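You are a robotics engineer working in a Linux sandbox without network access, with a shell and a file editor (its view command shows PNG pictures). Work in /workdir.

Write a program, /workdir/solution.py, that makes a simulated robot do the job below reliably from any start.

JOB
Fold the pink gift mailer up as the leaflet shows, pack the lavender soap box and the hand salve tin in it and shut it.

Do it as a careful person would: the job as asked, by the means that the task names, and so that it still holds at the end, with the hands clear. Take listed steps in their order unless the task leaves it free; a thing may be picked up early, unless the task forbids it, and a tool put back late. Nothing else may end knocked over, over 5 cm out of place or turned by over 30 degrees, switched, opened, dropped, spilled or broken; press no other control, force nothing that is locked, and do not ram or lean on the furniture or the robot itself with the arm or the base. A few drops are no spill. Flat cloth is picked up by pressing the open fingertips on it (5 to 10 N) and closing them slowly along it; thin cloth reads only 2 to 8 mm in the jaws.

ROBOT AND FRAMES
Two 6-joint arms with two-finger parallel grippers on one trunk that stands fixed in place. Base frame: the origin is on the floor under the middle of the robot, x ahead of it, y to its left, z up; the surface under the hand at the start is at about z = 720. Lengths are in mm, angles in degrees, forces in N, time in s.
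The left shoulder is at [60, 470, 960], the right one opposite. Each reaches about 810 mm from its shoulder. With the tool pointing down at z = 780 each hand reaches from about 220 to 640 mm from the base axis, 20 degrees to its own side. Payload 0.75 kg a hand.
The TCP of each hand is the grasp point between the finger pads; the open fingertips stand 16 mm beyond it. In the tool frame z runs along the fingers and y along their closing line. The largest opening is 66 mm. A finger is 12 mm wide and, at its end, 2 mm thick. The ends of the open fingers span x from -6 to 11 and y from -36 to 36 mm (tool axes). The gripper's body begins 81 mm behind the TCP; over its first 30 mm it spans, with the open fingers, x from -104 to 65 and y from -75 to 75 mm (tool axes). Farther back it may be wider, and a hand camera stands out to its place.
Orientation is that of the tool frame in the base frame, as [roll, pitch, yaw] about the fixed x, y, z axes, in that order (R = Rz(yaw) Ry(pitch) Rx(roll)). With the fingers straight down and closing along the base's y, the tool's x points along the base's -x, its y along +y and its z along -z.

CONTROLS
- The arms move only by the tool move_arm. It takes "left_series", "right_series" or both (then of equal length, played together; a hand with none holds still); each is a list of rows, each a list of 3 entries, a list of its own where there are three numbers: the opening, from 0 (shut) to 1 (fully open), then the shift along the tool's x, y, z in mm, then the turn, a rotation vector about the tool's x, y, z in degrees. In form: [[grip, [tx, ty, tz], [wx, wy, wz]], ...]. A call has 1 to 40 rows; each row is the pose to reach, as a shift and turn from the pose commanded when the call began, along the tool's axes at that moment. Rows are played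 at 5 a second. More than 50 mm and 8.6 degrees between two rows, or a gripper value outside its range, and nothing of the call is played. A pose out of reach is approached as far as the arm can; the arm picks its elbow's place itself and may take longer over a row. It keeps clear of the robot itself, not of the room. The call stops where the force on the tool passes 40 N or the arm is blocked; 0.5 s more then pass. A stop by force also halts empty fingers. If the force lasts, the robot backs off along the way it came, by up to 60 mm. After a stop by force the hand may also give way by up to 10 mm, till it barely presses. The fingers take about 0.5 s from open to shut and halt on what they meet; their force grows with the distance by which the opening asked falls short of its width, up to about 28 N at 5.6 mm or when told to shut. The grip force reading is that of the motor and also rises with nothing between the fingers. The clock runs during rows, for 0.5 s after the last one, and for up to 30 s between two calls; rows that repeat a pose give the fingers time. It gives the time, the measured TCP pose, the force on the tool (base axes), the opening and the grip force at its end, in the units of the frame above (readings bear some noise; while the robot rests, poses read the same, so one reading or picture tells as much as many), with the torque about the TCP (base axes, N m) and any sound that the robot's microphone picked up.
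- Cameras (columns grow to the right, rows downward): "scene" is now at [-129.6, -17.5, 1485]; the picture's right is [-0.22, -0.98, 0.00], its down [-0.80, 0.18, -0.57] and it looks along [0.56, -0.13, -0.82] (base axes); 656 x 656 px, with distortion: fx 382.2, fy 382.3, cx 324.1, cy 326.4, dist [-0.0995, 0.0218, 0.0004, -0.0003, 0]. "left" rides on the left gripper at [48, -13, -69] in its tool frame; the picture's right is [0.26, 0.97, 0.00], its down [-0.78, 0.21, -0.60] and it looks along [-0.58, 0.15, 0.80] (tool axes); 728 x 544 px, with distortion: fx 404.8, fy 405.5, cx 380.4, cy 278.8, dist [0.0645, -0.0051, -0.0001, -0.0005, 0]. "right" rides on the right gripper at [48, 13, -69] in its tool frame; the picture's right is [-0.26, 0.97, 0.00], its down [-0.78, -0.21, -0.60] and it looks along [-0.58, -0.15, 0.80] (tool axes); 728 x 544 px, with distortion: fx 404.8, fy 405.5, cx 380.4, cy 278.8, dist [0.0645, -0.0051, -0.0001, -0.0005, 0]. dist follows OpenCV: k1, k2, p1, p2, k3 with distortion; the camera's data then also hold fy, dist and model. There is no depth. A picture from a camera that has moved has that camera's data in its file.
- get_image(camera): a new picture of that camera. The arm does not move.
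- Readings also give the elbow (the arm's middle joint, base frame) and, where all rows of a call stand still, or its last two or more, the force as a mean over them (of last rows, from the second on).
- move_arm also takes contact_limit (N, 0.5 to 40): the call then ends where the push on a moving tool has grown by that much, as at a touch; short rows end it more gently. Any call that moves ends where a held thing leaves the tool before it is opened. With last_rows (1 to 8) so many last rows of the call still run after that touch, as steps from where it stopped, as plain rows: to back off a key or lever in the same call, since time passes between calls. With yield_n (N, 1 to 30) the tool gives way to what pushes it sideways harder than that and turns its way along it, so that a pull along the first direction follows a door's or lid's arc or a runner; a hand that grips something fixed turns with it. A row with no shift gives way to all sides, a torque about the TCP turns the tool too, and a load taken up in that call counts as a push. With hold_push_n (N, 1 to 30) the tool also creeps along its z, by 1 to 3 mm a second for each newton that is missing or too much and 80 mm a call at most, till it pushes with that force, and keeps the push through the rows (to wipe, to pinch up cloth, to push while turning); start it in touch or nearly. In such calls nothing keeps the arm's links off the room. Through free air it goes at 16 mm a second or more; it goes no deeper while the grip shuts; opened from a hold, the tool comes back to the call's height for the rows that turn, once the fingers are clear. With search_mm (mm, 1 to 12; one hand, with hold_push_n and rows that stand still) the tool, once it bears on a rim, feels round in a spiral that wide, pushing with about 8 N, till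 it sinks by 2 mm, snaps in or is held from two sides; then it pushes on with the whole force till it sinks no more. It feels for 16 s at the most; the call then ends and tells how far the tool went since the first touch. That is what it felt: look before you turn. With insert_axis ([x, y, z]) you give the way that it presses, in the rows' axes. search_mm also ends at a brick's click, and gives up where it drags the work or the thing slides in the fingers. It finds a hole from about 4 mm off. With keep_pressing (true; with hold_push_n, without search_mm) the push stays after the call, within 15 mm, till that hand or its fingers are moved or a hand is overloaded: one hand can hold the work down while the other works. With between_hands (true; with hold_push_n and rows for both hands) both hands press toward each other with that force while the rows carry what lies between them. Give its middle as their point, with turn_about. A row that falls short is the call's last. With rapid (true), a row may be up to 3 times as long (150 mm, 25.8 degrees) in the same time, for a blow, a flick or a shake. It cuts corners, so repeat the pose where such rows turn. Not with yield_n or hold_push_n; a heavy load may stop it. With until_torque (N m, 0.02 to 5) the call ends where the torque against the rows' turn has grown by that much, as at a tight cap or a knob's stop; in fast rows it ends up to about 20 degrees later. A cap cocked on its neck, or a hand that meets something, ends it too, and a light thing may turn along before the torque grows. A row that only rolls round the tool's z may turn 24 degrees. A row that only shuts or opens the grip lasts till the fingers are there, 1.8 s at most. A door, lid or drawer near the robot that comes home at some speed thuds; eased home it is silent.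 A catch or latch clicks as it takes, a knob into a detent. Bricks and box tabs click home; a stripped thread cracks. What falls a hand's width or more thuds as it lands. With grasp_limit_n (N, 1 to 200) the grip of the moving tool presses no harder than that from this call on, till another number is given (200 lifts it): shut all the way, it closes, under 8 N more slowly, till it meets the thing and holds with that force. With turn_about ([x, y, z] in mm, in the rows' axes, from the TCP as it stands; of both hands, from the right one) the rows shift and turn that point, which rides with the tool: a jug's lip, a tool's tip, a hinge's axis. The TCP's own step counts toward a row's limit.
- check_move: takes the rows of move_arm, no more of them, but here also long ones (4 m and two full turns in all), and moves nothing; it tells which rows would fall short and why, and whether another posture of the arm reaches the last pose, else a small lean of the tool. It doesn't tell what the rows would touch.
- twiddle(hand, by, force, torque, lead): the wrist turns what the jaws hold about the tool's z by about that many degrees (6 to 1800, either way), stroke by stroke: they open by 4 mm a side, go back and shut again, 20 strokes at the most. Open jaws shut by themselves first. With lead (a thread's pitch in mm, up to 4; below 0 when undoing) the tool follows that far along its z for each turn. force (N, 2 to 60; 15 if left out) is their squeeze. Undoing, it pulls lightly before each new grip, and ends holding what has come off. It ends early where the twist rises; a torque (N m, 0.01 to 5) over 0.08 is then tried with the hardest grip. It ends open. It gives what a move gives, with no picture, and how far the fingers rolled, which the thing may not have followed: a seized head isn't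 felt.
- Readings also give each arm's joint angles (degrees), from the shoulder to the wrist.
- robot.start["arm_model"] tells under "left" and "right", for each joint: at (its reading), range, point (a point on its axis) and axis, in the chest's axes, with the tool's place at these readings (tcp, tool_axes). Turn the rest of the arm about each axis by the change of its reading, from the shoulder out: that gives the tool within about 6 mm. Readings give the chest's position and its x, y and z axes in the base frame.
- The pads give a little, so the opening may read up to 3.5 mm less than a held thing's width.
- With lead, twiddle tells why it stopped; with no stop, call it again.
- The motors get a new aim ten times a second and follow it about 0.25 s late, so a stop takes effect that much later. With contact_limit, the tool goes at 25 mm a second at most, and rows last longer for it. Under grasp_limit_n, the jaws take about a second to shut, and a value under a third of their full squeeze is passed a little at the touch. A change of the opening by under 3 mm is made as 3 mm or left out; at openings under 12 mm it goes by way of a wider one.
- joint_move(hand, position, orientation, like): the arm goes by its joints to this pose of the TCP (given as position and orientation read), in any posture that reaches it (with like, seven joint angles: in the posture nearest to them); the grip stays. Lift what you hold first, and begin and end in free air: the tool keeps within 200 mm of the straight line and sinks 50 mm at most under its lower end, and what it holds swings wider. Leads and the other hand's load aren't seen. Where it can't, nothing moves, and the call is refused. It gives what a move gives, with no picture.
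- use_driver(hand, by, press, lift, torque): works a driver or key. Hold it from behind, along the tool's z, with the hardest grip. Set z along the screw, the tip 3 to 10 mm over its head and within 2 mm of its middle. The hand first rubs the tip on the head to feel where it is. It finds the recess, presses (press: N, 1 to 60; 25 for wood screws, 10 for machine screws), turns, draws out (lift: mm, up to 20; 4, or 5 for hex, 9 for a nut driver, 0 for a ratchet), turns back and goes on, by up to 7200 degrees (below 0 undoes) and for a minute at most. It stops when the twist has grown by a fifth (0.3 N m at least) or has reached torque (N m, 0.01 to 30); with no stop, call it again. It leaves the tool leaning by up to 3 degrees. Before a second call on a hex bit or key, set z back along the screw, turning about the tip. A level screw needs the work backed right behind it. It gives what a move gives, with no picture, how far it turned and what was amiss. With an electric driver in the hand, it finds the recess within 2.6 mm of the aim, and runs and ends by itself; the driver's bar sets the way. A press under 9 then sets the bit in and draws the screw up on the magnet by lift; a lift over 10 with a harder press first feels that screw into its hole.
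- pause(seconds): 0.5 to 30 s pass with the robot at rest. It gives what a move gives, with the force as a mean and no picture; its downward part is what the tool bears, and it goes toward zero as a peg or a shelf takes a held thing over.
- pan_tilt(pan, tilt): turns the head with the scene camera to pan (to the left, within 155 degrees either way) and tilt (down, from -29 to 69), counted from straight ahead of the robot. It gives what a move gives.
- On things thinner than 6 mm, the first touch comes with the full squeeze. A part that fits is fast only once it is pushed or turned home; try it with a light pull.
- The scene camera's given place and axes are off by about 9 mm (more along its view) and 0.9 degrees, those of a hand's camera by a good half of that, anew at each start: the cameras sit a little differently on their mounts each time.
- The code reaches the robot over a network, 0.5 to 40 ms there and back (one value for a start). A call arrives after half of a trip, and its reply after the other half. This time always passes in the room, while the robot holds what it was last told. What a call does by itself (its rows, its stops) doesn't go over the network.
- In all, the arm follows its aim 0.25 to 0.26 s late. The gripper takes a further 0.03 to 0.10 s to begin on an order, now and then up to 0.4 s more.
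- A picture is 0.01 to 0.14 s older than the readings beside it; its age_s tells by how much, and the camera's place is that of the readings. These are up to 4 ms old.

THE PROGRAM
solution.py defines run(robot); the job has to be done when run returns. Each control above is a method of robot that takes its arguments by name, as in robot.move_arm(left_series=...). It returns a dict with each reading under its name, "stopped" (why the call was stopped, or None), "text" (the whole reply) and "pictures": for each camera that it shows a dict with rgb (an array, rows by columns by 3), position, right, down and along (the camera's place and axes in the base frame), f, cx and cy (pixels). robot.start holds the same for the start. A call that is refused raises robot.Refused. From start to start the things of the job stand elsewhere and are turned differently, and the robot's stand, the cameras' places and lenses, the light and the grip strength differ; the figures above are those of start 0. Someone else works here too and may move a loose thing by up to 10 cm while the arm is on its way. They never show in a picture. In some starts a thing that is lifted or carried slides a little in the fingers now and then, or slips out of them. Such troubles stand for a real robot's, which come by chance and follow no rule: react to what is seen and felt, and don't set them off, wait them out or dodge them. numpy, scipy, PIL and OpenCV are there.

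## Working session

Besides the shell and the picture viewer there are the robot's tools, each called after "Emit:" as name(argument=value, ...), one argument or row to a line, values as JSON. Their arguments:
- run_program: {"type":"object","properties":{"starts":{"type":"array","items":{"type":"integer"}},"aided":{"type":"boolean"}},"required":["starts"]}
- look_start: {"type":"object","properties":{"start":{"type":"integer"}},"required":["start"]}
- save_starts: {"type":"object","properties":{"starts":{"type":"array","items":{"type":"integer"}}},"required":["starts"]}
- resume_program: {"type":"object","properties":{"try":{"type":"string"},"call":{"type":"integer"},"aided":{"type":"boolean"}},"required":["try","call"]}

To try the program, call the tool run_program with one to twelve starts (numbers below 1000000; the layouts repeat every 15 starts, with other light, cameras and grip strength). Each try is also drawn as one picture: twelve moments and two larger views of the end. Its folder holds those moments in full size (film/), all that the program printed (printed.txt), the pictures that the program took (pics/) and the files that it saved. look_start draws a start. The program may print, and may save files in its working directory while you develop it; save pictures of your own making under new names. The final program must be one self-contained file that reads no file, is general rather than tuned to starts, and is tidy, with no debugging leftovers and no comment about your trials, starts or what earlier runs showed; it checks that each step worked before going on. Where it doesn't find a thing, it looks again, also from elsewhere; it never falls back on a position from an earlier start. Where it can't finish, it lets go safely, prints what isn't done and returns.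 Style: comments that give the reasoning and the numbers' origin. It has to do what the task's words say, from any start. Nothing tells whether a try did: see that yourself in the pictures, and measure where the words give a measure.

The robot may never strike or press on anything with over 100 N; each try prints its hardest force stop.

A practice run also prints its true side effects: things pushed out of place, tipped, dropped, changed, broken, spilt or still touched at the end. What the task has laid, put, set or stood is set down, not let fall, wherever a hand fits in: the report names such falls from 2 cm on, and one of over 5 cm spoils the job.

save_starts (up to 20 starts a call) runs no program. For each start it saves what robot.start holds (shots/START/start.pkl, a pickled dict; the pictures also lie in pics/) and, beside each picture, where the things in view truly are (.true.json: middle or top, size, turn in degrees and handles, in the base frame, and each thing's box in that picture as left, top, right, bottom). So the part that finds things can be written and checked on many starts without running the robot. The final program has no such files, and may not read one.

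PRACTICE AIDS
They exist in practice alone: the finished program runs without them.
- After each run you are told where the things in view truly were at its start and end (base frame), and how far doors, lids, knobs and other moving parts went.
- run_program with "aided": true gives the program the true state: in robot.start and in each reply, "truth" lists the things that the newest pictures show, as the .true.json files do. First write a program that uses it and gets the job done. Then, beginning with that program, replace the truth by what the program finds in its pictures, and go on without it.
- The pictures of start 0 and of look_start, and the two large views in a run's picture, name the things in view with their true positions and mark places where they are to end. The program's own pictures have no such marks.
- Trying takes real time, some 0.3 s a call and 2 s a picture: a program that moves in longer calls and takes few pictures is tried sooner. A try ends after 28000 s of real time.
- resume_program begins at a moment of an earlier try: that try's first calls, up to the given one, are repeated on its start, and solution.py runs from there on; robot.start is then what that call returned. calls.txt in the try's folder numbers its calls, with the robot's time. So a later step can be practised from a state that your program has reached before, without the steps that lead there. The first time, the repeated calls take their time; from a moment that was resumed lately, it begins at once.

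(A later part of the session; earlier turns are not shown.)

Emit:
run_program(
  starts=[1,2,4,5,6,7],
  aided=true,
)

```text
start 1: the program ran to its end; ended at 868 s after 388 calls; force stops 0; side effects: none; picture: runs/095_start1/film.png
truly, at the start (base frame, mm): pink gift mailer middle [300.0, -2.0, 721.0], turned -65.0 degrees; lavender soap box middle [330.0, -369.0, 733.0], turned -87.0 degrees; pink gift mailer inside top [304.0, 0.0, 723.0], turned -65.0 degrees; hand salve tin middle [423.0, -371.0, 732.0], turned -91.0 degrees; pink gift mailer front wall middle [218.0, -39.0, 721.0], turned to 0.0 degrees (shut 90.0, open 0.0); pink gift mailer back wall middle [382.0, 36.0, 721.0], turned to -0.0 degrees (shut 90.0, open 0.0); pink gift mailer right outer wall middle [352.0, -115.0, 721.0], turned to -0.0 degrees (shut 90.0, open 0.0); pink gift mailer left outer wall middle [248.0, 112.0, 721.0], turned to -0.0 degrees (shut 90.0, open 0.0); pink gift mailer right front ear middle [267.0, -144.0, 721.0], turned to -0.0 degrees (shut 90.0, open 0.0); pink gift mailer right back ear middle [429.0, -70.0, 721.0], turned to 0.0 degrees (shut 90.0, open 0.0); pink gift mailer left back ear middle [333.0, 141.0, 721.0], turned to 0.0 degrees (shut 90.0, open 0.0); pink gift mailer right wall top middle [366.0, -147.0, 721.0], turned to 0.0 degrees (shut 90.0, open 0.0); pink gift mailer left wall top middle [233.0, 144.0, 721.0], turned to 0.0 degrees (shut 90.0, open 0.0); pink gift mailer lid middle [463.0, 73.0, 721.0], turned to -0.0 degrees (shut 90.0, open 0.0); pink gift mailer right inner wall middle [381.0, -178.0, 721.0], turned to 0.0 degrees (shut 90.0, open 0.0); pink gift mailer left inner wall middle [219.0, 175.0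, 721.0], turned to 0.0 degrees (shut 90.0, open 0.0)
truly, at the end (base frame, mm): pink gift mailer middle [394.0, -16.0, 721.0], turned -91.0 degrees; pink gift mailer inside top [398.0, -16.0, 723.0], turned -91.0 degrees; bamboo gift tray middle [374.0, -370.0, 725.0], turned -91.0 degrees; pink gift mailer right wall top middle [392.0, -106.0, 785.0], turned to 79.9 degrees (shut 90.0, open 0.0); pink gift mailer right front ear middle [359.0, -105.0, 752.0], turned to 89.5 degrees (shut 90.0, open 0.0); pink gift mailer right outer wall middle [392.0, -109.0, 753.0], turned to 89.6 degrees (shut 90.0, open 0.0); pink gift mailer right inner wall middle [392.0, -102.0, 755.0], turned to 99.4 degrees (shut 90.0, open 0.0); pink gift mailer right lid wing middle [393.0, -98.0, 759.0], turned to 90.4 degrees (shut 90.0, open 0.0); pink gift mailer left wall top middle [396.0, 74.0, 785.0], turned to 87.0 degrees (shut 90.0, open 0.0); pink gift mailer right back ear middle [424.0, -107.0, 751.0], turned to 89.5 degrees (shut 90.0, open 0.0); pink gift mailer left outer wall middle [396.0, 78.0, 753.0], turned to 89.6 degrees (shut 90.0, open 0.0); pink gift mailer left inner wall middle [396.0, 70.0, 754.0], turned to 92.3 degrees (shut 90.0, open 0.0); pink gift mailer left lid wing middle [396.0, 66.0, 759.0], turned to 89.1 degrees (shut 90.0, open 0.0); pink gift mailer left back ear middle [428.0, 73.0, 751.0], turned to 89.5 degrees (shut 90.0, open 0.0); pink gift mailer lid middle [394.0, -16.0, 782.0], turned to 91.1 degrees (shut 90.0, open 0.0); pink gift mailer front wall middle [334.0, -15.0, 753.0], turned to 89.2 degrees (shut 90.0, open 0.0)
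truly, parts that move: pink gift mailer front wall turns from 90 (shut) to 0 (open) degrees: 0 at the start, 0 to 148.5 on the way, 89.2 at the end; pink gift mailer back wall turns from 90 (shut) to 0 (open) degrees: -0 at the start, -0 to 141 on the way, 91.2 at the end; pink gift mailer right outer wall turns from 90 (shut) to 0 (open) degrees: -0 at the start, -0 to 91.5 on the way, 89.6 at the end; pink gift mailer left outer wall turns from 90 (shut) to 0 (open) degrees: -0 at the start, -2.3 to 90.1 on the way, 89.6 at the end; pink gift mailer right front ear turns from 90 (shut) to 0 (open) degrees: -0 at the start, -27.9 to 161.6 on the way, 89.5 at the end; pink gift mailer right back ear turns from 90 (shut) to 0 (open) degrees: 0 at the start, -43.9 to 156.7 on the way, 89.5 at the end; pink gift mailer left back ear turns from 90 (shut) to 0 (open) degrees: 0 at the start, -10.3 to 160.6 on the way, 89.5 at the end; pink gift mailer right wall top turns from 90 (shut) to 0 (open) degrees: 0 at the start, -1.1 to 91.5 on the way, 79.9 at the end
RETRY 239 the fingers slid over the card's edge

start 2: the program ran to its end; ended at 584 s after 267 calls; force stops 0; side effects: gift mailer right inner is still touched; picture: runs/095_start2/film.png
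truly, at the start (base frame, mm): pink gift mailer middle [350.0, -28.0, 721.0], turned -55.0 degrees; lavender soap box middle [315.0, -350.0, 733.0], turned -93.0 degrees; pink gift mailer inside top [354.0, -26.0, 723.0], turned -55.0 degrees; hand salve tin middle [407.0, -362.0, 732.0], turned -97.0 degrees; pink gift mailer back wall middle [425.0, 24.0, 721.0], turned to -0.0 degrees (shut 90.0, open 0.0); pink gift mailer left outer wall middle [279.0, 74.0, 721.0], turned to -0.0 degrees (shut 90.0, open 0.0); pink gift mailer left back ear middle [357.0, 118.0, 721.0], turned to 0.0 degrees (shut 90.0, open 0.0); pink gift mailer front wall middle [276.0, -80.0, 721.0], turned to 0.0 degrees (shut 90.0, open 0.0); pink gift mailer left wall top middle [259.0, 103.0, 721.0], turned to 0.0 degrees (shut 90.0, open 0.0); pink gift mailer left front ear middle [211.0, 16.0, 721.0], turned to -0.0 degrees (shut 90.0, open 0.0); bamboo gift tray middle [360.0, -356.0, 725.0], turned -97.0 degrees; pink gift mailer right outer wall middle [422.0, -131.0, 721.0], turned to -0.0 degrees (shut 90.0, open 0.0); pink gift mailer lid middle [498.0, 74.0, 721.0], turned to -0.0 degrees (shut 90.0, open 0.0); pink gift mailer right back ear middle [490.0, -73.0, 721.0], turned to 0.0 degrees (shut 90.0, open 0.0); pink gift mailer left inner wall middle [239.0, 131.0, 721.0], turned to 0.0 degrees (shut 90.0, open 0.0); pink gift mailer left lid wing middle [438.0, 161.0, 721.0], turned to 0.0 degrees (shut 90.0, open 0.0)
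truly, at the end (base frame, mm): pink gift mailer middle [419.0, 118.0, 721.0], turned -98.0 degrees; lavender soap box middle [315.0, -350.0, 733.0], turned -93.0 degrees; pink gift mailer inside top [423.0, 118.0, 723.0], turned -98.0 degrees; hand salve tin middle [407.0, -362.0, 732.0], turned -97.0 degrees; pink gift mailer right wall top middle [406.0, 29.0, 787.0], turned to 48.4 degrees (shut 90.0, open 0.0); pink gift mailer right outer wall middle [406.0, 26.0, 753.0], turned to 90.8 degrees (shut 90.0, open 0.0); pink gift mailer right inner wall middle [411.0, 60.0, 802.0], turned to 15.1 degrees (shut 90.0, open 0.0); pink gift mailer left front ear middle [368.0, 243.0, 750.0], turned to -12.4 degrees (shut 90.0, open 0.0); pink gift mailer right back ear middle [448.0, 26.0, 758.0], turned to 96.2 degrees (shut 90.0, open 0.0); pink gift mailer left outer wall middle [438.0, 242.0, 722.0], turned to 0.0 degrees (shut 90.0, open 0.0); pink gift mailer left back ear middle [475.0, 206.0, 757.0], turned to 79.8 degrees (shut 90.0, open 0.0); pink gift mailer left wall top middle [443.0, 276.0, 722.0], turned to 0.0 degrees (shut 90.0, open 0.0); pink gift mailer front wall middle [356.0, 128.0, 752.0], turned to 80.6 degrees (shut 90.0, open 0.0); pink gift mailer right lid wing middle [495.0, 1.0, 838.0], turned to 0.0 degrees (shut 90.0, open 0.0); pink gift mailer left inner wall middle [448.0, 310.0, 722.0], turned to 0.3 degrees (shut 90.0, open 0.0); pink gift mailer back wall middle [486.0, 108.0, 752.0], turned to 74.5 degrees (shut 90.0, open 0.0)
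truly, parts that move: pink gift mailer back wall turns from 90 (shut) to 0 (open) degrees: -0 at the start, -0 to 142 on the way, 74.5 at the end; pink gift mailer left outer wall turns from 90 (shut) to 0 (open) degrees: -0 at the start, -5.1 to 0.9 on the way, 0 at the end; pink gift mailer left back ear turns from 90 (shut) to 0 (open) degrees: 0 at the start, -12.4 to 158.8 on the way, 79.8 at the end; pink gift mailer front wall turns from 90 (shut) to 0 (open) degrees: 0 at the start, 0 to 148.5 on the way, 80.6 at the end; pink gift mailer left wall top turns from 90 (shut) to 0 (open) degrees: 0 at the start, -0.4 to 8.8 on the way, 0 at the end; pink gift mailer left front ear turns from 90 (shut) to 0 (open) degrees: -0 at the start, -27.9 to 1.2 on the way, -12.4 at the end; pink gift mailer right outer wall turns from 90 (shut) to 0 (open) degrees: -0 at the start, -0 to 91 on the way, 90.8 at the end; pink gift mailer lid turns from 90 (shut) to 0 (open) degrees: -0 at the start, -7.5 to -0 on the way, -0.5 at the end
RETRY 189 the fingers missed the left front ear
RETRY 215 the fingers missed the left front ear
RETRY 241 the fingers missed the left front ear
RETRY 267 the fingers missed the left front ear
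STOP the fingers missed the left front ear

start 4: the program ran to its end; ended at 856 s after 384 calls; force stops 0; side effects: none; picture: runs/095_start4/film.png
truly, at the start (base frame, mm): pink gift mailer middle [343.0, -14.0, 721.0], turned -122.0 degrees; lavender soap box middle [310.0, -356.0, 733.0], turned -87.0 degrees; pink gift mailer inside top [346.0, -16.0, 723.0], turned -122.0 degrees; hand salve tin middle [403.0, -357.0, 732.0], turned -91.0 degrees; pink gift mailer back wall middle [419.0, -63.0, 721.0], turned to -0.0 degrees (shut 90.0, open 0.0); pink gift mailer front wall middle [266.0, 34.0, 721.0], turned to 0.0 degrees (shut 90.0, open 0.0); pink gift mailer left outer wall middle [409.0, 92.0, 721.0], turned to -0.0 degrees (shut 90.0, open 0.0); pink gift mailer left back ear middle [480.0, 37.0, 721.0], turned to 0.0 degrees (shut 90.0, open 0.0); pink gift mailer left front ear middle [329.0, 131.0, 721.0], turned to -0.0 degrees (shut 90.0, open 0.0); pink gift mailer left wall top middle [428.0, 121.0, 721.0], turned to 0.0 degrees (shut 90.0, open 0.0); pink gift mailer right outer wall middle [276.0, -120.0, 721.0], turned to -0.0 degrees (shut 90.0, open 0.0); pink gift mailer right back ear middle [356.0, -160.0, 721.0], turned to 0.0 degrees (shut 90.0, open 0.0); pink gift mailer left inner wall middle [446.0, 150.0, 721.0], turned to 0.0 degrees (shut 90.0, open 0.0); pink gift mailer lid middle [495.0, -110.0, 721.0], turned to -0.0 degrees (shut 90.0, open 0.0); pink gift mailer right wall top middle [258.0, -150.0, 721.0], turned to 0.0 degrees (shut 90.0, open 0.0); pink gift mailer left lid wing middle [551.0, -21.0, 721.0], turned to 0.0 degrees (shut 90.0, open 0.0)
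truly, at the end (base frame, mm): pink gift mailer middle [392.0, -18.0, 721.0], turned -90.0 degrees; pink gift mailer inside top [396.0, -18.0, 723.0], turned -90.0 degrees; bamboo gift tray middle [355.0, -356.0, 725.0], turned -91.0 degrees; pink gift mailer right wall top middle [392.0, -109.0, 785.0], turned to 86.9 degrees (shut 90.0, open 0.0); pink gift mailer right outer wall middle [392.0, -112.0, 753.0], turned to 89.6 degrees (shut 90.0, open 0.0); pink gift mailer left wall top middle [392.0, 72.0, 785.0], turned to 82.9 degrees (shut 90.0, open 0.0); pink gift mailer right inner wall middle [392.0, -105.0, 754.0], turned to 92.4 degrees (shut 90.0, open 0.0); pink gift mailer right lid wing middle [393.0, -100.0, 759.0], turned to 91.0 degrees (shut 90.0, open 0.0); pink gift mailer left front ear middle [359.0, 72.0, 752.0], turned to 89.5 degrees (shut 90.0, open 0.0); pink gift mailer left outer wall middle [392.0, 75.0, 753.0], turned to 89.6 degrees (shut 90.0, open 0.0); pink gift mailer left inner wall middle [392.0, 68.0, 754.0], turned to 96.4 degrees (shut 90.0, open 0.0); pink gift mailer left lid wing middle [393.0, 63.0, 759.0], turned to 90.6 degrees (shut 90.0, open 0.0); pink gift mailer left back ear middle [424.0, 72.0, 751.0], turned to 89.5 degrees (shut 90.0, open 0.0); pink gift mailer lid middle [393.0, -18.0, 782.0], turned to 91.1 degrees (shut 90.0, open 0.0); pink gift mailer front wall middle [333.0, -18.0, 753.0], turned to 89.2 degrees (shut 90.0, open 0.0); pink gift mailer tuck flap middle [336.0, -18.0, 752.0], turned to 88.5 degrees (shut 90.0, open 0.0)
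truly, parts that move: pink gift mailer back wall turns from 90 (shut) to 0 (open) degrees: -0 at the start, -0 to 141.2 on the way, 91.2 at the end; pink gift mailer front wall turns from 90 (shut) to 0 (open) degrees: 0 at the start, 0 to 150 on the way, 89.2 at the end; pink gift mailer left outer wall turns from 90 (shut) to 0 (open) degrees: -0 at the start, -2.6 to 90.3 on the way, 89.6 at the end; pink gift mailer left back ear turns from 90 (shut) to 0 (open) degrees: 0 at the start, -10.9 to 158.7 on the way, 89.5 at the end; pink gift mailer left front ear turns from 90 (shut) to 0 (open) degrees: -0 at the start, -33.9 to 161 on the way, 89.5 at the end; pink gift mailer left wall top turns from 90 (shut) to 0 (open) degrees: 0 at the start, -0.7 to 98.7 on the way, 82.9 at the end; pink gift mailer right outer wall turns from 90 (shut) to 0 (open) degrees: -0 at the start, -0.1 to 90.4 on the way, 89.6 at the end; pink gift mailer right back ear turns from 90 (shut) to 0 (open) degrees: 0 at the start, -44.6 to 156.3 on the way, 89.5 at the end
RETRY 310 the fingers missed the hand salve tin

start 5: the program ran to its end; ended at 822 s after 359 calls; force stops 0; side effects: none; picture: runs/095_start5/film.png
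truly, at the start (base frame, mm): pink gift mailer middle [302.0, -43.0, 721.0], turned -125.0 degrees; lavender soap box middle [311.0, -372.0, 733.0], turned -88.0 degrees; pink gift mailer inside top [306.0, -45.0, 723.0], turned -125.0 degrees; hand salve tin middle [404.0, -375.0, 732.0], turned -92.0 degrees; pink gift mailer left outer wall middle [374.0, 59.0, 721.0], turned to -0.0 degrees (shut 90.0, open 0.0); pink gift mailer back wall middle [376.0, -95.0, 721.0], turned to -0.0 degrees (shut 90.0, open 0.0); pink gift mailer left back ear middle [442.0, 1.0, 721.0], turned to 0.0 degrees (shut 90.0, open 0.0); pink gift mailer left wall top middle [394.0, 88.0, 721.0], turned to 0.0 degrees (shut 90.0, open 0.0); pink gift mailer front wall middle [229.0, 9.0, 721.0], turned to 0.0 degrees (shut 90.0, open 0.0); pink gift mailer left front ear middle [296.0, 103.0, 721.0], turned to -0.0 degrees (shut 90.0, open 0.0); pink gift mailer left inner wall middle [414.0, 116.0, 721.0], turned to 0.0 degrees (shut 90.0, open 0.0); pink gift mailer left lid wing middle [510.0, -61.0, 721.0], turned to 0.0 degrees (shut 90.0, open 0.0); pink gift mailer lid middle [449.0, -146.0, 721.0], turned to -0.0 degrees (shut 90.0, open 0.0); pink gift mailer right outer wall middle [230.0, -145.0, 721.0], turned to -0.0 degrees (shut 90.0, open 0.0); pink gift mailer right back ear middle [308.0, -189.0, 721.0], turned to 0.0 degrees (shut 90.0, open 0.0); outer shower door middle [168.0, -645.0, 944.0], slid to 0.0 (shut 0.0, open 580.0)
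truly, at the end (base frame, mm): pink gift mailer middle [392.0, -14.0, 721.0], turned -89.0 degrees; pink gift mailer inside top [396.0, -14.0, 723.0], turned -89.0 degrees; bamboo gift tray middle [356.0, -374.0, 725.0], turned -92.0 degrees; pink gift mailer right wall top middle [394.0, -104.0, 785.0], turned to 85.5 degrees (shut 90.0, open 0.0); pink gift mailer right outer wall middle [394.0, -108.0, 753.0], turned to 89.6 degrees (shut 90.0, open 0.0); pink gift mailer right lid wing middle [394.0, -96.0, 759.0], turned to 89.0 degrees (shut 90.0, open 0.0); pink gift mailer right inner wall middle [394.0, -100.0, 754.0], turned to 93.9 degrees (shut 90.0, open 0.0); pink gift mailer left wall top middle [390.0, 76.0, 785.0], turned to 86.9 degrees (shut 90.0, open 0.0); pink gift mailer right back ear middle [426.0, -103.0, 751.0], turned to 89.5 degrees (shut 90.0, open 0.0); pink gift mailer left front ear middle [357.0, 75.0, 752.0], turned to 89.5 degrees (shut 90.0, open 0.0); pink gift mailer left outer wall middle [390.0, 79.0, 753.0], turned to 89.6 degrees (shut 90.0, open 0.0); pink gift mailer left inner wall middle [390.0, 72.0, 754.0], turned to 92.5 degrees (shut 90.0, open 0.0); pink gift mailer left lid wing middle [390.0, 67.0, 759.0], turned to 92.7 degrees (shut 90.0, open 0.0); pink gift mailer left back ear middle [422.0, 77.0, 751.0], turned to 89.5 degrees (shut 90.0, open 0.0); pink gift mailer lid middle [392.0, -14.0, 783.0], turned to 90.5 degrees (shut 90.0, open 0.0); pink gift mailer tuck flap middle [335.0, -15.0, 753.0], turned to 89.1 degrees (shut 90.0, open 0.0)
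truly, parts that move: pink gift mailer left outer wall turns from 90 (shut) to 0 (open) degrees: -0 at the start, -4.7 to 90.3 on the way, 89.6 at the end; pink gift mailer back wall turns from 90 (shut) to 0 (open) degrees: -0 at the start, -0 to 143.3 on the way, 91.2 at the end; pink gift mailer left back ear turns from 90 (shut) to 0 (open) degrees: 0 at the start, -16 to 160.3 on the way, 89.5 at the end; pink gift mailer left wall top turns from 90 (shut) to 0 (open) degrees: 0 at the start, -0.3 to 99.3 on the way, 86.9 at the end; pink gift mailer front wall turns from 90 (shut) to 0 (open) degrees: 0 at the start, 0 to 149.6 on the way, 89.2 at the end; pink gift mailer left front ear turns from 90 (shut) to 0 (open) degrees: -0 at the start, -32.5 to 162.5 on the way, 89.5 at the end; pink gift mailer left inner wall turns from 90 (shut) to 0 (open) degrees: 0 at the start, 0 to 109.3 on the way, 92.5 at the end; pink gift mailer left lid wing turns from 90 (shut) to 0 (open) degrees: 0 at the start, 0 to 172 on the way, 92.7 at the end

start 6: the program ran to its end; ended at 889 s after 397 calls; force stops 0; side effects: gift mailer right side is still touched; gift mailer lid is still touched; gift soap does not stay where it was left; picture: runs/095_start6/film.png
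truly, at the start (base frame, mm): pink gift mailer middle [354.0, 16.0, 721.0], turned -121.0 degrees; lavender soap box middle [346.0, -347.0, 733.0], turned -63.0 degrees; pink gift mailer inside top [358.0, 14.0, 723.0], turned -121.0 degrees; hand salve tin middle [431.0, -310.0, 732.0], turned -67.0 degrees; pink gift mailer back wall middle [432.0, -31.0, 721.0], turned to -0.0 degrees (shut 90.0, open 0.0); pink gift mailer front wall middle [277.0, 62.0, 721.0], turned to 0.0 degrees (shut 90.0, open 0.0); pink gift mailer right outer wall middle [290.0, -91.0, 721.0], turned to -0.0 degrees (shut 90.0, open 0.0); pink gift mailer left outer wall middle [419.0, 123.0, 721.0], turned to -0.0 degrees (shut 90.0, open 0.0); bamboo gift tray middle [387.0, -329.0, 725.0], turned -67.0 degrees; pink gift mailer right back ear middle [371.0, -130.0, 721.0], turned to 0.0 degrees (shut 90.0, open 0.0); pink gift mailer right front ear middle [218.0, -38.0, 721.0], turned to -0.0 degrees (shut 90.0, open 0.0); pink gift mailer left back ear middle [491.0, 69.0, 721.0], turned to 0.0 degrees (shut 90.0, open 0.0); pink gift mailer left front ear middle [338.0, 161.0, 721.0], turned to -0.0 degrees (shut 90.0, open 0.0); pink gift mailer right wall top middle [272.0, -121.0, 721.0], turned to 0.0 degrees (shut 90.0, open 0.0); pink gift mailer left wall top middle [437.0, 153.0, 721.0], turned to 0.0 degrees (shut 90.0, open 0.0); pink gift mailer lid middle [508.0, -77.0, 721.0], turned to -0.0 degrees (shut 90.0, open 0.0)
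truly, at the end (base frame, mm): pink gift mailer middle [430.0, 57.0, 724.0], turned -86.0 degrees; pink gift mailer inside top [434.0, 58.0, 725.0], turned -86.0 degrees; hand salve tin middle [440.0, 24.0, 733.0], turned -32.0 degrees; pink gift mailer right wall top middle [436.0, -34.0, 785.0], turned to 83.9 degrees (shut 90.0, open 0.0); pink gift mailer right lid wing middle [431.0, -26.0, 776.0], turned to 90.4 degrees (shut 90.0, open 0.0); pink gift mailer right inner wall middle [435.0, -30.0, 754.0], turned to 95.4 degrees (shut 90.0, open 0.0); pink gift mailer right outer wall middle [436.0, -37.0, 753.0], turned to 89.6 degrees (shut 90.0, open 0.0); pink gift mailer right back ear middle [468.0, -31.0, 751.0], turned to 89.5 degrees (shut 90.0, open 0.0); pink gift mailer lid middle [432.0, 56.0, 800.0], turned to 74.9 degrees (shut 90.0, open 0.0); pink gift mailer tuck flap middle [356.0, 51.0, 794.0], turned to 58.1 degrees (shut 90.0, open 0.0); pink gift mailer front wall middle [371.0, 53.0, 755.0], turned to 90.6 degrees (shut 90.0, open 0.0); pink gift mailer back wall middle [488.0, 61.0, 755.0], turned to 91.2 degrees (shut 90.0, open 0.0); pink gift mailer left lid wing middle [420.0, 138.0, 780.0], turned to 90.2 degrees (shut 90.0, open 0.0); pink gift mailer left wall top middle [424.0, 146.0, 789.0], turned to 83.5 degrees (shut 90.0, open 0.0); pink gift mailer left inner wall middle [424.0, 143.0, 758.0], turned to 95.8 degrees (shut 90.0, open 0.0); pink gift mailer left front ear middle [391.0, 144.0, 755.0], turned to 89.5 degrees (shut 90.0, open 0.0)
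truly, parts that move: pink gift mailer back wall turns from 90 (shut) to 0 (open) degrees: -0 at the start, -0 to 141.9 on the way, 91.2 at the end; pink gift mailer front wall turns from 90 (shut) to 0 (open) degrees: 0 at the start, 0 to 151.1 on the way, 90.6 at the end; pink gift mailer right outer wall turns from 90 (shut) to 0 (open) degrees: -0 at the start, -0 to 90.7 on the way, 89.6 at the end; pink gift mailer left outer wall turns from 90 (shut) to 0 (open) degrees: -0 at the start, -6.9 to 90.4 on the way, 89.6 at the end; pink gift mailer right back ear turns from 90 (shut) to 0 (open) degrees: 0 at the start, -45.9 to 156.6 on the way, 89.5 at the end; pink gift mailer right front ear turns from 90 (shut) to 0 (open) degrees: -0 at the start, -38.4 to 162.9 on the way, 89.5 at the end; pink gift mailer left back ear turns from 90 (shut) to 0 (open) degrees: 0 at the start, -12.2 to 159.2 on the way, 89.5 at the end; pink gift mailer left front ear turns from 90 (shut) to 0 (open) degrees: -0 at the start, -38.4 to 162 on the way, 89.5 at the end
RETRY 358 the lid does not stay shut
RETRY 381 the lid does not stay shut
RETRY 389 the fingers missed the right wall
RETRY 397 the fingers missed the right wall
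STOP the fingers missed the right wall

start 7: the program ran to its end; ended at 839 s after 366 calls; force stops 0; side effects: none; picture: runs/095_start7/film.png
truly, at the start (base frame, mm): pink gift mailer middle [309.0, 9.0, 721.0], turned -59.0 degrees; lavender soap box middle [311.0, -385.0, 733.0], turned -60.0 degrees; pink gift mailer inside top [313.0, 11.0, 723.0], turned -59.0 degrees; hand salve tin middle [394.0, -344.0, 732.0], turned -64.0 degrees; pink gift mailer back wall middle [387.0, 55.0, 721.0], turned to -0.0 degrees (shut 90.0, open 0.0); pink gift mailer right back ear middle [445.0, -45.0, 721.0], turned to 0.0 degrees (shut 90.0, open 0.0); pink gift mailer left back ear middle [327.0, 155.0, 721.0], turned to 0.0 degrees (shut 90.0, open 0.0); pink gift mailer right outer wall middle [373.0, -98.0, 721.0], turned to -0.0 degrees (shut 90.0, open 0.0); pink gift mailer lid middle [464.0, 101.0, 721.0], turned to -0.0 degrees (shut 90.0, open 0.0); pink gift mailer front wall middle [232.0, -36.0, 721.0], turned to 0.0 degrees (shut 90.0, open 0.0); pink gift mailer left outer wall middle [246.0, 117.0, 721.0], turned to -0.0 degrees (shut 90.0, open 0.0); pink gift mailer right wall top middle [391.0, -128.0, 721.0], turned to 0.0 degrees (shut 90.0, open 0.0); pink gift mailer right lid wing middle [518.0, 10.0, 721.0], turned to 0.0 degrees (shut 90.0, open 0.0); pink gift mailer left wall top middle [228.0, 147.0, 721.0], turned to 0.0 degrees (shut 90.0, open 0.0); pink gift mailer left lid wing middle [411.0, 192.0, 721.0], turned to 0.0 degrees (shut 90.0, open 0.0); pink gift mailer right front ear middle [292.0, -136.0, 721.0], turned to -0.0 degrees (shut 90.0, open 0.0)
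truly, at the end (base frame, mm): pink gift mailer middle [393.0, -13.0, 721.0], turned -91.0 degrees; pink gift mailer inside top [397.0, -13.0, 723.0], turned -91.0 degrees; bamboo gift tray middle [351.0, -365.0, 725.0], turned -64.0 degrees; pink gift mailer right wall top middle [392.0, -103.0, 785.0], turned to 82.9 degrees (shut 90.0, open 0.0); pink gift mailer right front ear middle [359.0, -103.0, 752.0], turned to 89.5 degrees (shut 90.0, open 0.0); pink gift mailer right outer wall middle [392.0, -106.0, 753.0], turned to 89.6 degrees (shut 90.0, open 0.0); pink gift mailer right lid wing middle [392.0, -95.0, 761.0], turned to 90.6 degrees (shut 90.0, open 0.0); pink gift mailer left wall top middle [394.0, 77.0, 785.0], turned to 86.3 degrees (shut 90.0, open 0.0); pink gift mailer right inner wall middle [392.0, -99.0, 754.0], turned to 96.4 degrees (shut 90.0, open 0.0); pink gift mailer right back ear middle [424.0, -103.0, 751.0], turned to 89.5 degrees (shut 90.0, open 0.0); pink gift mailer left outer wall middle [394.0, 81.0, 753.0], turned to 89.6 degrees (shut 90.0, open 0.0); pink gift mailer left lid wing middle [394.0, 69.0, 761.0], turned to 90.5 degrees (shut 90.0, open 0.0); pink gift mailer left inner wall middle [394.0, 74.0, 754.0], turned to 93.0 degrees (shut 90.0, open 0.0); pink gift mailer left back ear middle [426.0, 77.0, 751.0], turned to 89.5 degrees (shut 90.0, open 0.0); pink gift mailer lid middle [393.0, -13.0, 784.0], turned to 89.2 degrees (shut 90.0, open 0.0); pink gift mailer tuck flap middle [336.0, -12.0, 756.0], turned to 90.4 degrees (shut 90.0, open 0.0)
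truly, parts that move: pink gift mailer back wall turns from 90 (shut) to 0 (open) degrees: -0 at the start, -0 to 140.4 on the way, 91.2 at the end; pink gift mailer right back ear turns from 90 (shut) to 0 (open) degrees: 0 at the start, -43.3 to 156.6 on the way, 89.5 at the end; pink gift mailer left back ear turns from 90 (shut) to 0 (open) degrees: 0 at the start, -9.1 to 160.6 on the way, 89.5 at the end; pink gift mailer right outer wall turns from 90 (shut) to 0 (open) degrees: -0 at the start, -0.1 to 90.4 on the way, 89.6 at the end; pink gift mailer lid turns from 90 (shut) to 0 (open) degrees: -0 at the start, -6.1 to 89.2 on the way, 89.2 at the end; pink gift mailer front wall turns from 90 (shut) to 0 (open) degrees: 0 at the start, 0 to 149.1 on the way, 89.1 at the end; pink gift mailer left outer wall turns from 90 (shut) to 0 (open) degrees: -0 at the start, -4.3 to 90.4 on the way, 89.6 at the end; pink gift mailer right wall top turns from 90 (shut) to 0 (open) degrees: 0 at the start, 0 to 99.2 on the way, 82.9 at the end
RETRY 329 the mailer is not to be seen as it should be
```

```bash
cd /workdir; grep -n "" runs/095_start2/log.txt | sed -n '28,66p' | cut -c1-230
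```

```text
28:[125] pressed: F=148 rfe=-28 lfe=-28 lO=-0 lT=0 | off [0.1 1.9] 0.3 | r miss [-1 -1 0] F [-0 0 16] w 31 f-/front:-1
29:   see [406.6  14.1 -89.3] 0.91 {'back': 80, 'front': 89} err [-0.7 -0.3  0.2]
30:[129] DONE the front wall: F=88 rfe=-12 lfe=-12 | off [-0.3 0.7] -0.2
31:MARK front call 129 t 286.6
32:   see [406.9  13.9 -89.2] 0.91 {'back': 80, 'right back ear': -1, 'right front ear': -13} err [-0.4 -0.5  0.3]
33:   see [407.1  14.  -89.1] 0.91 {'back': 80} err [-0.2 -0.1  0.3]
34:[136] right back ear: B=75 rbe=156 | off [-0. 0.2] -0.4 | r miss [ 1 1 -0] F [ 3 -3 2] w 0 rail/front:1 f+/right back ear:-0
35:   see [407.3  13.3 -89. ] 0.89 {'back': 75} err [ 0.  -0.8  0.4]
36:[140] right front ear: F=82 rfe=162 rbe=79 | off [-0.7 0. ] -0.5 | r miss [-3 -7 -1] F [ 1 2 -0] w 0 f-/right front ear:1
37:   see [406.6  12.9 -88.9] 0.90 {'back': 75, 'right back ear': 80, 'right front ear': 85} err [-0.3 -0.8  0.3]
38:[144] DONE the right ears: rfe=82 | off [-0.8 0.3] -0.3
39:MARK rears call 144 t 313.7
40:   see [407.2  13.2 -89. ] 0.90 {'back': 75, 'left back ear': 0, 'left front ear': 85} err [ 0.2 -0.6  0.2]
41:   see [407.1  13.1 -89.1] 0.91 {'back': 75} err [ 0.1 -0.6  0.1]
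42:[151] left back ear: lbe=159 | off [-0.5 0. ] -0.1 | l miss [-3 2 -1] F [-2 -3 1] w 0 f+/left back ear:1 f-/left back ear:0
43:   see [407.8  13.8 -89.4] 0.88 {'back': 75, 'left back ear': 81, 'left front ear': 85} err [-0.4 -0.6  0.1]
44:[155] DONE the left ears: lbe=80 | off [-0.6 0.5] -0.1
45:MARK lears call 155 t 341.0
46:   see [407.7  13.6 -89.4] 0.88 {'back': 74, 'right outer': 0, 'right top': 0, 'right inner': 0} err [-0.6 -0.8  0.1]
47:   see [408.1  13.4 -89.4] 0.87 {'back': 75} err [-0.2 -0.7  0. ]
48:   nip heel -0.3 slant -0.0
49:[168] nipped: | off [-0.7 0.2] -0.0 | r miss [ 0 -1 -0] F [-1 1 10] w 66 f-/right outer:-1 f-/right top:-1 f+/right inner:-1 f+/table:0
50:[169] tilted: rfe=85 rT=11 rI=23 | off [-0.7 0.2] -0.0 | r miss [-0 -0 -0] F [ 9 -3 16] w 64 f-/right back ear:-4 f-/right front ear:-7 f-/right outer:-1 f-/right top:-1 f+/right inner:-2
51:   see [407.2  12.5 -89.1] 0.90 {'back': 74} err [-0.2 -0.9  0.1]
52:[182] under: rfe=82 rT=9 rI=19 | off [-0.9 0.2] -0.1 | r miss [ 0 -2 1] F [ 4 2 -2] w 0 f+/right inner:-1
53:[184] bent: rfe=93 rbe=98 rO=91 rT=57 rI=25 | off [-0.9 0.2] -0.1 | r miss [-2 -3 -1] F [2 2 9] w 31 f-/right outer:0 f+/right inner:-1
54:[185] astride: rI=21 | off [-0.9 0.2] -0.1 | r miss [-2 -3 -1] F [ 1 -1 5] w 31 f-/right outer:0 f+/right inner:-0
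55:[189] ear held: rT=56 rI=19 | off [-1.2 0.8] -0.1 | l miss [-6 -4 -7] F [-3 -2 1] w 0
56:RETRY 189 the fingers missed the left front ear [('roll_side', 1375), ('hold_left_ear', 1246), ('check', 57)]
57:[189] failed: | off [-1.2 0.8] -0.1
58:MARK fail1 call 189 t 428.7
59:   see [406.   35.7 -92.4] 0.84 {'back': 74, 'right outer': 50, 'right top': 47, 'right inner': 58} err [-0.3 -0.7  0.1]
60:   see [405.8  35.5 -92.3] 0.83 {'back': 74} err [-0.5 -0.7  0.2]
61:[210] bent: rbe=94 rT=36 rI=12 | off [-0.7 0.4] -0.2 | r miss [-1 -1 -1] F [ 6 -2 3] w 40 f-/right outer:1 f+/right inner:0
62:[211] astride: rfe=91 rbe=95 rT=48 rI=14 | off [-0.7 0.2] -0.0 | r miss [0 0 1] F [ 1 -0 3] w 31 f+/right inner:0
63:[215] ear held: | off [-0.8 0.2] 0.1 | l miss [-5 -5 -6] F [-2 -2 0] w 0
64:RETRY 215 the fingers missed the left front ear [('roll_side', 1375), ('hold_left_ear', 1246), ('check', 57)]
65:[215] failed: | off [-0.8 0.2] 0.1
66:MARK fail2 call 215 t 479.6
```

```bash
cd /workdir && grep -n "" runs/095_start6/log.txt | sed -n '/MARK left/,$p' | cut -c1-230
```

```text
94:MARK left call 265 t 599.7
95:   see [409.5  15.2 -90.5] 0.86 {'back': 89} err [0.2 0.6 0.1]
96:   see [409.8  16.2 -90.4] 0.81 {'back': 89} err [-0.2  0.3  0. ]
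97:   see [386.6 -15.2 -90.2] 0.88 {'back': 89} err [0.6 0.6 0.1]
98:   lavender soap box at u 329.4 v -33.3 skew 0.88
99:   lavender soap box shift 3.2 [ 349.7 -342.7  723. ] 118
100:[278] at: rT=84 rI=95 | off [ 0.6 -0.6] -0.2 | r miss [-0 1 1] F [-1 0 2] w 66
101:[279] gripped: | off [ 0.6 -0.6] -0.2 | r miss [ 0 1 -0] F [-2 0 4] w 50
102:[280] over: | off [ 0.5 -0.6] -0.1 | r miss [ 1 -1 -1] F [ 5 -2 0] w 50
103:[282] down: | off [ 0.5 -0.6] -0.1 | r miss [-3 2 -0] F [-0 -1 0] w 50 f+/left top:-2 f+/left inner:-2
104:   see [386.7 -15.2 -90.2] 0.86 {'back': 89} err [0.7 0.6 0.1]
105:   lavender soap box at u -29.8 v 10.9 skew 0.00
106:[290] DONE packing the soap: rfe=90 | off [ 0.6 -0.7] -0.1
107:MARK soap call 290 t 639.1
108:   see [386.6 -15.  -90.3] 0.86 {'back': 89} err [0.5 0.8 0.1]
109:   hand salve tin at u 289.0 v 51.7 skew 0.00
110:   hand salve tin shift 2.4 [ 434.9 -305.3  723. ] 84
111:[297] at: | off [ 0.7 -0.6] -0.1 | r miss [ 1 -1 1] F [ 2 -1 1] w 66
112:[298] gripped: | off [ 0.7 -0.6] -0.1 | r miss [1 0 0] F [ 2 -2 2] w 48
113:[299] over: | off [ 0.8 -0.5] -0.1 | r miss [-1 -3 -3] F [ 4 -2 0] w 48
114:[301] down: | off [ 0.7 -0.6] -0.0 | r miss [-0 -0 -1] F [ 4 -5 7] w 48 f-/right top:-1 f-/right inner:-0
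115:   see [386.6 -13.6 -90.3] 0.85 {'back': 89} err [ 0.6  1.  -0. ]
116:   hand salve tin at u 29.6 v 9.4 skew 0.00
117:[309] DONE packing the tin: | off [ 1. -0.5] 0.0
118:MARK tin call 309 t 667.0
119:   see [386.6 -13.6 -90.3] 0.84 {'back': 89} err [ 0.6  0.9 -0. ]
120:[313] pinched: tuck=2 | off [0.5 1.5] -0.5 | l miss [ 3 3 -1] F [ 0 1 11] w 2 f+/tuck:-0 f-/tuck:-0
121:   see [388.9 -13.7 -90.5] 0.85 {'back': 89} err [0.9 0.4 0.3]
122:[316] right wing squeezed: B=90 rW=172 | off [0.9 0.1] 0.2 tilt 2 z 723.0 | r miss [ 4 0 -1] F [ 6 -5 4] w 6 f+/lid:-0 f+/right wing:-3
123:   see [389.7 -13.3 -90.1] 0.84 {'back': 89, 'right wing': 91} err [ 0.9  0.7 -0. ]
124:[320] DONE the right wing: B=88 lid=-1 rW=91 | off [ 0.7 -0.9] 0.0
125:MARK rwing call 320 t 694.0
126:   see [389.7 -13.4 -89.9] 0.85 {'back': 89} err [0.9 0.6 0.1]
127:[324] pinched: B=90 | off [ 1.2 -0.6] 0.1 | r miss [-2 1 -1] F [ 1 -0 11] w 2 f+/tuck:1 f-/tuck:-2
128:   see [389.9 -13.6 -90.1] 0.85 {'back': 89} err [ 0.8  1.  -0.2]
129:[327] left wing squeezed: lid=0 lW=172 | off [0.1 1.1] -0.3 tilt 2 z 723.0 | l miss [-5 2 1] F [-6 -5 4] w 6 f-/lid:-0 f-/left wing:-3
130:   see [391.4 -12.8 -90.5] 0.81 {'back': 90, 'left wing': 91} err [ 0.4  0.7 -0.1]
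131:[331] DONE the left wing: B=89 lid=-1 lW=90 | off [ 0.7 -0.4] 0.1
132:MARK lwing call 331 t 728.5
133:   see [391.4 -13.  -90.3] 0.82 {'back': 90} err [0.4 0.4 0. ]
134:   see [391.4 -13.  -90.4] 0.80 {'back': 90} err [ 0.4  0.4 -0.1]
135:[338] pinched: B=90 lid=0 tuck=0 | off [ 0.7 -0.4] 0.1 | r miss [-2 -1 0] F [ 1 -3 8] w 2 f+/tuck:0 f-/tuck:-1
136:[339] tuck 100: lid=3 tuck=96 | off [1.2 0.6] 0.7 | r miss [-1 -4 0] F [ 1 -3 3] w 2 f+/tuck:-1 f-/tuck:-0
137:   see [392.9 -13.5 -89.6] 0.84 {'back': 90, 'tuck': 58} err [0.9 0.7 0.1]
138:MARK flaps call 344 t 760.2
139:[346] lid 48: B=91 lid=44 tuck=56 | off [ 0.9 -0.8] -0.5 | r miss [0 1 2] F [-2 3 1] w 66 f+/lid:1 f-/tuck:1 | l miss [-0 -0 -1] F [-3 -3 17] w 64 f+/left outer:-1 f-/left outer:-1 f+/left top:-1 f-/left top:-1
140:[347] tuck 118: B=90 lid=50 tuck=118 | off [1.2 0.2] 0.1 | r miss [-0 0 4] F [-1 -3 4] w 36 f-/tuck:0
141:[348] in: lid=64 tuck=119 | off [1.3 0.2] -0.0 | r miss [-0 5 6] F [ 1 -3 7] w 50 f+/lid:0 f-/tuck:-0
142:[350] press: F=91 lid=86 tuck=54 | off [1.3 0.2] -0.0 | r miss [1 4 3] F [ 2 -0 10] w 66 f+/lid:-1
143:   see [394.  -14.7 -89.5] 0.89 {'back': 90} err [ 0.9  0.8 -0.2]
144:   lid 60
145:RETRY 358 the lid does not stay shut [('shut', 1645), ('check', 57)]
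146:[358] failed: B=91 lid=54 tuck=56 | off [ 0.8 -0.9] 0.2
147:MARK fail1 call 358 t 807.5
148:   see [393.7 -14.3 -89.4] 0.89 {'back': 90} err [0.3 1.2 0. ]
149:   see [393.9 -14.7 -89.3] 0.88 {'back': 90} err [0.7 0.8 0. ]
150:MARK flaps call 368 t 823.4
151:[369] lid 48: lid=56 | off [ 0.8 -0.1] -0.0 | r miss [ 3 -2 1] F [-1 1 2] w 66 | l miss [ 0 -1 -0] F [-3 -3 15] w 64 f+/left outer:-1 f-/left outer:-1 f+/left top:-1 f-/left top:-1
152:[370] tuck 118: B=87 lid=68 tuck=79 | off [ 1.9 11.7] 6.0 | r miss [ 4 1 -1] F [ 2 -4 3] w 36 f-/tuck:-1
153:[371] in: B=89 lid=83 tuck=73 | off [ 1.8 12.9] 6.5 | r miss [5 3 1] F [ 4 -5 7] w 52 f-/tuck:-0
154:[373] press: B=91 lid=86 tuck=52 | off [ 1.8 12.9] 6.5 | r miss [1 1 3] F [ 5 -1 10] w 66 f+/lid:-0
155:   see [407.2 -15.4 -82.7] 0.87 {'back': 89} err [0.5 0.8 0.1]
156:   lid 60
157:RETRY 381 the lid does not stay shut [('shut', 1645), ('check', 57)]
158:[381] failed: lid=54 tuck=53 | off [ 0.8 -0.6] -0.1
159:MARK fail2 call 381 t 864.6
160:   see [407.1 -16.2 -82.6] 0.86 {'back': 89} err [0.1 0.2 0.2]
161:RETRY 389 the fingers missed the right wall [('shut', 1614), ('settle', 1401), ('hold_wall', 1227), ('check', 57)]
162:[389] failed: lid=58 tuck=56 | off [-22.2 13.3] 0.1
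163:MARK fail3 call 389 t 877.7
164:   see [423.3  -7.7 -85.6] 0.36 {'back': 89} err [  3.1 -44.6   0. ]
165:   see [420.2  37.4 -85.6] 0.88 {'back': 90} err [-0.1  0.5  0.1]
166:RETRY 397 the fingers missed the right wall [('shut', 1614), ('settle', 1401), ('hold_wall', 1227), ('check', 57)]
167:[397] failed: lid=75 tuck=58 | off [-23.5 13.3] -0.1 tilt 1 z 724.0
168:MARK fail4 call 397 t 889.2
169:STOP the fingers missed the right wall
```

```bash
cd /workdir && for d in 068_start3 092_start0 095_start1 095_start4 095_start5 095_start6 095_start7; do echo "== $d"; grep -E "\] (lid 48|tuck 118|in|press):" runs/$d/log.txt | head -4 | sed 's/| l miss.*//' | cut -c1-150; done; echo; grep -B4 -A3 "RETRY" runs/095_start{1,4,7}/log.txt | cut -d/ -f2- | sed 's/095_start//; s/.log.txt//' | cut -c1-220
```

```text
== 068_start3
== 092_start0
[344] lid 48: B=91 lid=47 tuck=56 | off [-1.1 -0.6] -0.1 | r miss [0 2 1] F [-2 2 1] w 66 f+/lid:1 
[345] tuck 118: lid=51 tuck=116 | off [-1.2 0.2] 0.2 | r miss [-1 0 3] F [-1 -3 4] w 37 f-/tuck:-1
[346] in: lid=64 tuck=119 | off [-1.1 0.4] -0.1 | r miss [-0 6 5] F [ 1 -3 5] w 54 f+/lid:0 f-/tuck:-0
[348] press: lid=91 tuck=89 | off [ 2.9 -7.7] -4.0 | r miss [ 3 5 -1] F [-0 1 3] w 66 f+/lid:-0
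== 095_start1
[375] lid 48: B=91 lid=45 tuck=56 | off [ 0.5 -0. ] 0.1 | r miss [1 2 3] F [-2 5 0] w 66 f+/lid:-0 f-/tuck:0 
[376] tuck 118: B=90 lid=47 tuck=116 | off [ 0.5 -0. ] 0.1 | r miss [-1 1 4] F [ 0 -3 4] w 36 f+/lid:1 f-/tuck:-1
[377] in: lid=64 tuck=119 | off [0.4 0.8] 0.3 | r miss [0 5 6] F [ 0 -3 6] w 52 f+/lid:-0 f-/tuck:0
[379] press: lid=90 tuck=90 | off [0.4 0.8] 0.3 | r miss [ 3 1 -1] F [1 1 4] w 66 f+/lid:-1
== 095_start4
[371] lid 48: B=91 lid=46 tuck=56 | off [ 1.5 -0.5] -0.2 | r miss [1 1 2] F [-3 5 1] w 66 f+/lid:0 
[372] tuck 118: B=90 lid=50 tuck=115 | off [ 1.5 -0.5] -0.2 | r miss [-1 1 5] F [-1 -3 4] w 37 f-/tuck:-1
[373] in: lid=64 tuck=116 | off [ 1.5 -0.5] -0.2 | r miss [-1 5 7] F [-0 -2 6] w 53 f+/lid:-0 f-/tuck:-1
[375] press: lid=91 tuck=89 | off [ 1.5 -0.5] -0.2 | r miss [ 3 2 -2] F [0 1 4] w 66 f+/lid:-1
== 095_start5
[346] lid 48: B=91 lid=46 tuck=56 | off [-0.4 -0. ] -0.2 | r miss [1 1 1] F [-3 3 0] w 66 f+/lid:-1 f-/tuck:1 
[347] tuck 118: B=90 lid=49 tuck=117 | off [-0.4 0.3] -0.1 | r miss [-1 3 5] F [-1 -1 2] w 36 f-/tuck:-0
[348] in: lid=64 tuck=119 | off [-0.3 0.3] -0.2 | r miss [-1 6 6] F [ 1 -4 8] w 52 f+/lid:-1
[350] press: lid=89 tuck=91 rT=86 rW=89 | off [0. 0.2] -0.3 | r miss [2 4 0] F [-2 2 5] w 66 f+/lid:-1
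== 095_start6
[346] lid 48: B=91 lid=44 tuck=56 | off [ 0.9 -0.8] -0.5 | r miss [0 1 2] F [-2 3 1] w 66 f+/lid:1 f-/tuck:1 
[347] tuck 118: B=90 lid=50 tuck=118 | off [1.2 0.2] 0.1 | r miss [-0 0 4] F [-1 -3 4] w 36 f-/tuck:0
[348] in: lid=64 tuck=119 | off [1.3 0.2] -0.0 | r miss [-0 5 6] F [ 1 -3 7] w 50 f+/lid:0 f-/tuck:-0
[350] press: F=91 lid=86 tuck=54 | off [1.3 0.2] -0.0 | r miss [1 4 3] F [ 2 -0 10] w 66 f+/lid:-1
== 095_start7
[353] lid 48: B=91 lid=45 tuck=56 | off [-0.6 -0.6] -0.4 | r miss [0 1 2] F [-3 4 -0] w 66 f+/lid:-1 f-/tuck:-0 
[354] tuck 118: B=90 lid=49 tuck=114 | off [-0.3 0.3] 0.0 | r miss [-1 -1 4] F [ 0 -4 5] w 36 f-/tuck:-0
[355] in: lid=66 tuck=116 rT=83 | off [-0.3 0.4] 0.1 | r miss [-0 2 5] F [ 1 -3 8] w 50 f+/lid:-0 f-/tuck:0
[357] press: lid=88 tuck=92 | off [-0.3 0.4] 0.1 | r miss [3 4 1] F [-1 2 4] w 66 f+/lid:-1

1-   see [404.6  12.9 -90.3] 0.91 {'back': 88} err [0.  0.3 0.3]
1-   nip heel 0.6 slant 2.3
1-[236] nipped: | off [-3.4 -1. ] -0.3 | l miss [ 9 -6 -0] F [6 0 9] w 33
1-[237] tilted: | off [-4.2 -1. ] -0.4 | l miss [ 7 -13 -13] F [-3 -2 2] w 0 rail/front:-3
1:RETRY 239 the fingers slid over the card's edge [('roll_side', 1369), ('start_side', 1280), ('nip', 1048), ('check', 57)]
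1-[239] failed: lfe=82 lbe=74 | off [2. 3.2] -1.0
1-MARK fail1 call 239 t 536.7
1-   see [407.8  11.8 -91.1] 0.92 {'back': 87, 'left outer': 1, 'left top': 0, 'left inner': -1} err [-0.1  0.5  0.3]
--
4-   hand salve tin at u 177.3 v -3.9 skew 0.00
4-   hand salve tin shift 1.9 [ 381.  -189.9  723. ] 176
4-[309] at: | off [ 0.7 -0.9] 0.2 | r miss [ 1 -1 -0] F [ 2 -1 2] w 66
4-[310] gripped: | off [ 0.7 -0.9] 0.2 | r miss [ 1 0 -1] F [ 1 -2 -0] w 0
4:RETRY 310 the fingers missed the hand salve tin [('pack', 1510), ('pick', 1480), ('check', 57)]
4-[310] failed: | off [ 0.7 -0.9] 0.2
4-MARK fail1 call 310 t 671.7
4-   see [387.4 -12.4 -90.2] 0.94 {'back': 89} err [ 0.6  0.9 -0.1]
--
7-MARK lwing call 324 t 727.6
7-   see [389.9 -12.  -91.4] 0.72 {'back': 90} err [ 0.2 -0.3 -0.4]
7-   see [390.3 -12.2 -91.7] 0.59 {'back': 90} err [ 0.2 -0.4 -0.7]
7-   see [390.2 -12.2 -91.7] 0.58 {'back': 90} err [ 0.2 -0.4 -0.7]
7:RETRY 329 the mailer is not to be seen as it should be [('shut', 1618), ('update', 908)]
7-[329] failed: B=90 | off [-0.2 0.1] 0.4
7-MARK fail1 call 329 t 738.3
7-   see [390.  -12.5 -91.8] 0.66 {'back': 90} err [-0.  -0.4 -0.7]grep: runs/068_start3/log.txt: No such file or directory
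```

```bash
cd /workdir && sed -n '/MARK soap/,/MARK tin/p' runs/095_start4/log.txt | cut -c1-200; for s in 1 2 4 5 6 7; do echo -n "start $s agreement: "; grep "see \[" runs/095_start$s/log.txt | sed 's/.*\] \([01]\.[0-9][0-9]\) {.*/\1/' | sort | head -4 | tr '\n' ' '; echo; done; ls runs/095_start7/*.png | tail -12; ls runs/095_start2/p14*.png runs/095_start2/p15*.png
```

```text
MARK soap call 290 t 640.3
   see [387.4 -12.6 -90.2] 0.92 {'back': 90} err [ 0.8  0.6 -0.2]
   hand salve tin at u 341.2 v 22.1 skew 0.00
   hand salve tin shift 0.8 [ 408.  -353.2  723. ] 106
[297] at: | off [ 0.7 -0.6] 0.1 | r miss [ 1 -3 0] F [ 0 -2 2] w 66
[298] gripped: | off [ 0.7 -0.6] 0.1 | r miss [-0 -1 -1] F [ 0 -2 2] w 48
   MSG 299 stopped in row 16 (right hand): the held thing left the tool; the commanded pose is now the measured one
[301] over: | off [ 0.7 -0.7] 0.1 | r miss [-0 -1 -0] F [ 4 -1 0] w 0
   see [387.5 -12.5 -90.2] 0.94 {'back': 90} err [ 0.9  0.7 -0.2]
   hand salve tin at u 177.3 v -3.9 skew 0.00
   hand salve tin shift 1.9 [ 381.  -189.9  723. ] 176
[309] at: | off [ 0.7 -0.9] 0.2 | r miss [ 1 -1 -0] F [ 2 -1 2] w 66
[310] gripped: | off [ 0.7 -0.9] 0.2 | r miss [ 1 0 -1] F [ 1 -2 -0] w 0
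RETRY 310 the fingers missed the hand salve tin [('pack', 1510), ('pick', 1480), ('check', 57)]
[310] failed: | off [ 0.7 -0.9] 0.2
MARK fail1 call 310 t 671.7
   see [387.4 -12.4 -90.2] 0.94 {'back': 89} err [ 0.6  0.9 -0.1]
   hand salve tin at u 168.2 v -77.4 skew 0.00
   hand salve tin shift 3.0 [ 312.1 -178.7  723. ] 76
[322] at: | off [ 0.8 -0.9] 0.2 | r miss [-3 0 3] F [-2 -0 7] w 66 cube/front:-5
[323] gripped: | off [ 0.8 -0.9] 0.2 | r miss [-3 1 2] F [-2 -1 8] w 46 cube/front:-5
[324] over: | off [ 1.3 -0.9] 0.4 | r miss [ 2 -2 -2] F [ 4 -2 0] w 46
[326] down: | off [ 1.3 -0.9] 0.4 | r miss [-1 1 3] F [ 3 -1 6] w 46
   see [387.1 -12.6 -89.9] 0.93 {'back': 89} err [ 0.6  1.1 -0.1]
   hand salve tin at u 28.1 v 17.8 skew 0.00
[334] DONE packing the tin: | off [ 1.1 -0.6] 0.1
MARK tin call 334 t 709.8
start 1 agreement: 0.83 0.85 0.87 0.88 
start 2 agreement: 0.26 0.65 0.69 0.82 
start 4 agreement: 0.85 0.89 0.90 0.90 
start 5 agreement: 0.80 0.83 0.85 0.86 
start 6 agreement: 0.36 0.80 0.81 0.81 
start 7 agreement: 0.58 0.59 0.63 0.64 
runs/095_start7/p307_scene.png
runs/095_start7/p313_scene.png
runs/095_start7/p314_scene.png
runs/095_start7/p318_scene.png
runs/095_start7/p324_scene.png
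runs/095_start7/p325_scene.png
runs/095_start7/p329_scene.png
runs/095_start7/p339_scene.png
runs/095_start7/p343_scene.png
runs/095_start7/p351_scene.png
runs/095_start7/p362_scene.png
runs/095_start7/p365_right.png
runs/095_start2/p144_scene.png
runs/095_start2/p145_scene.png
runs/095_start2/p149_scene.png
runs/095_start2/p155_scene.png
runs/095_start2/p156_scene.png
```

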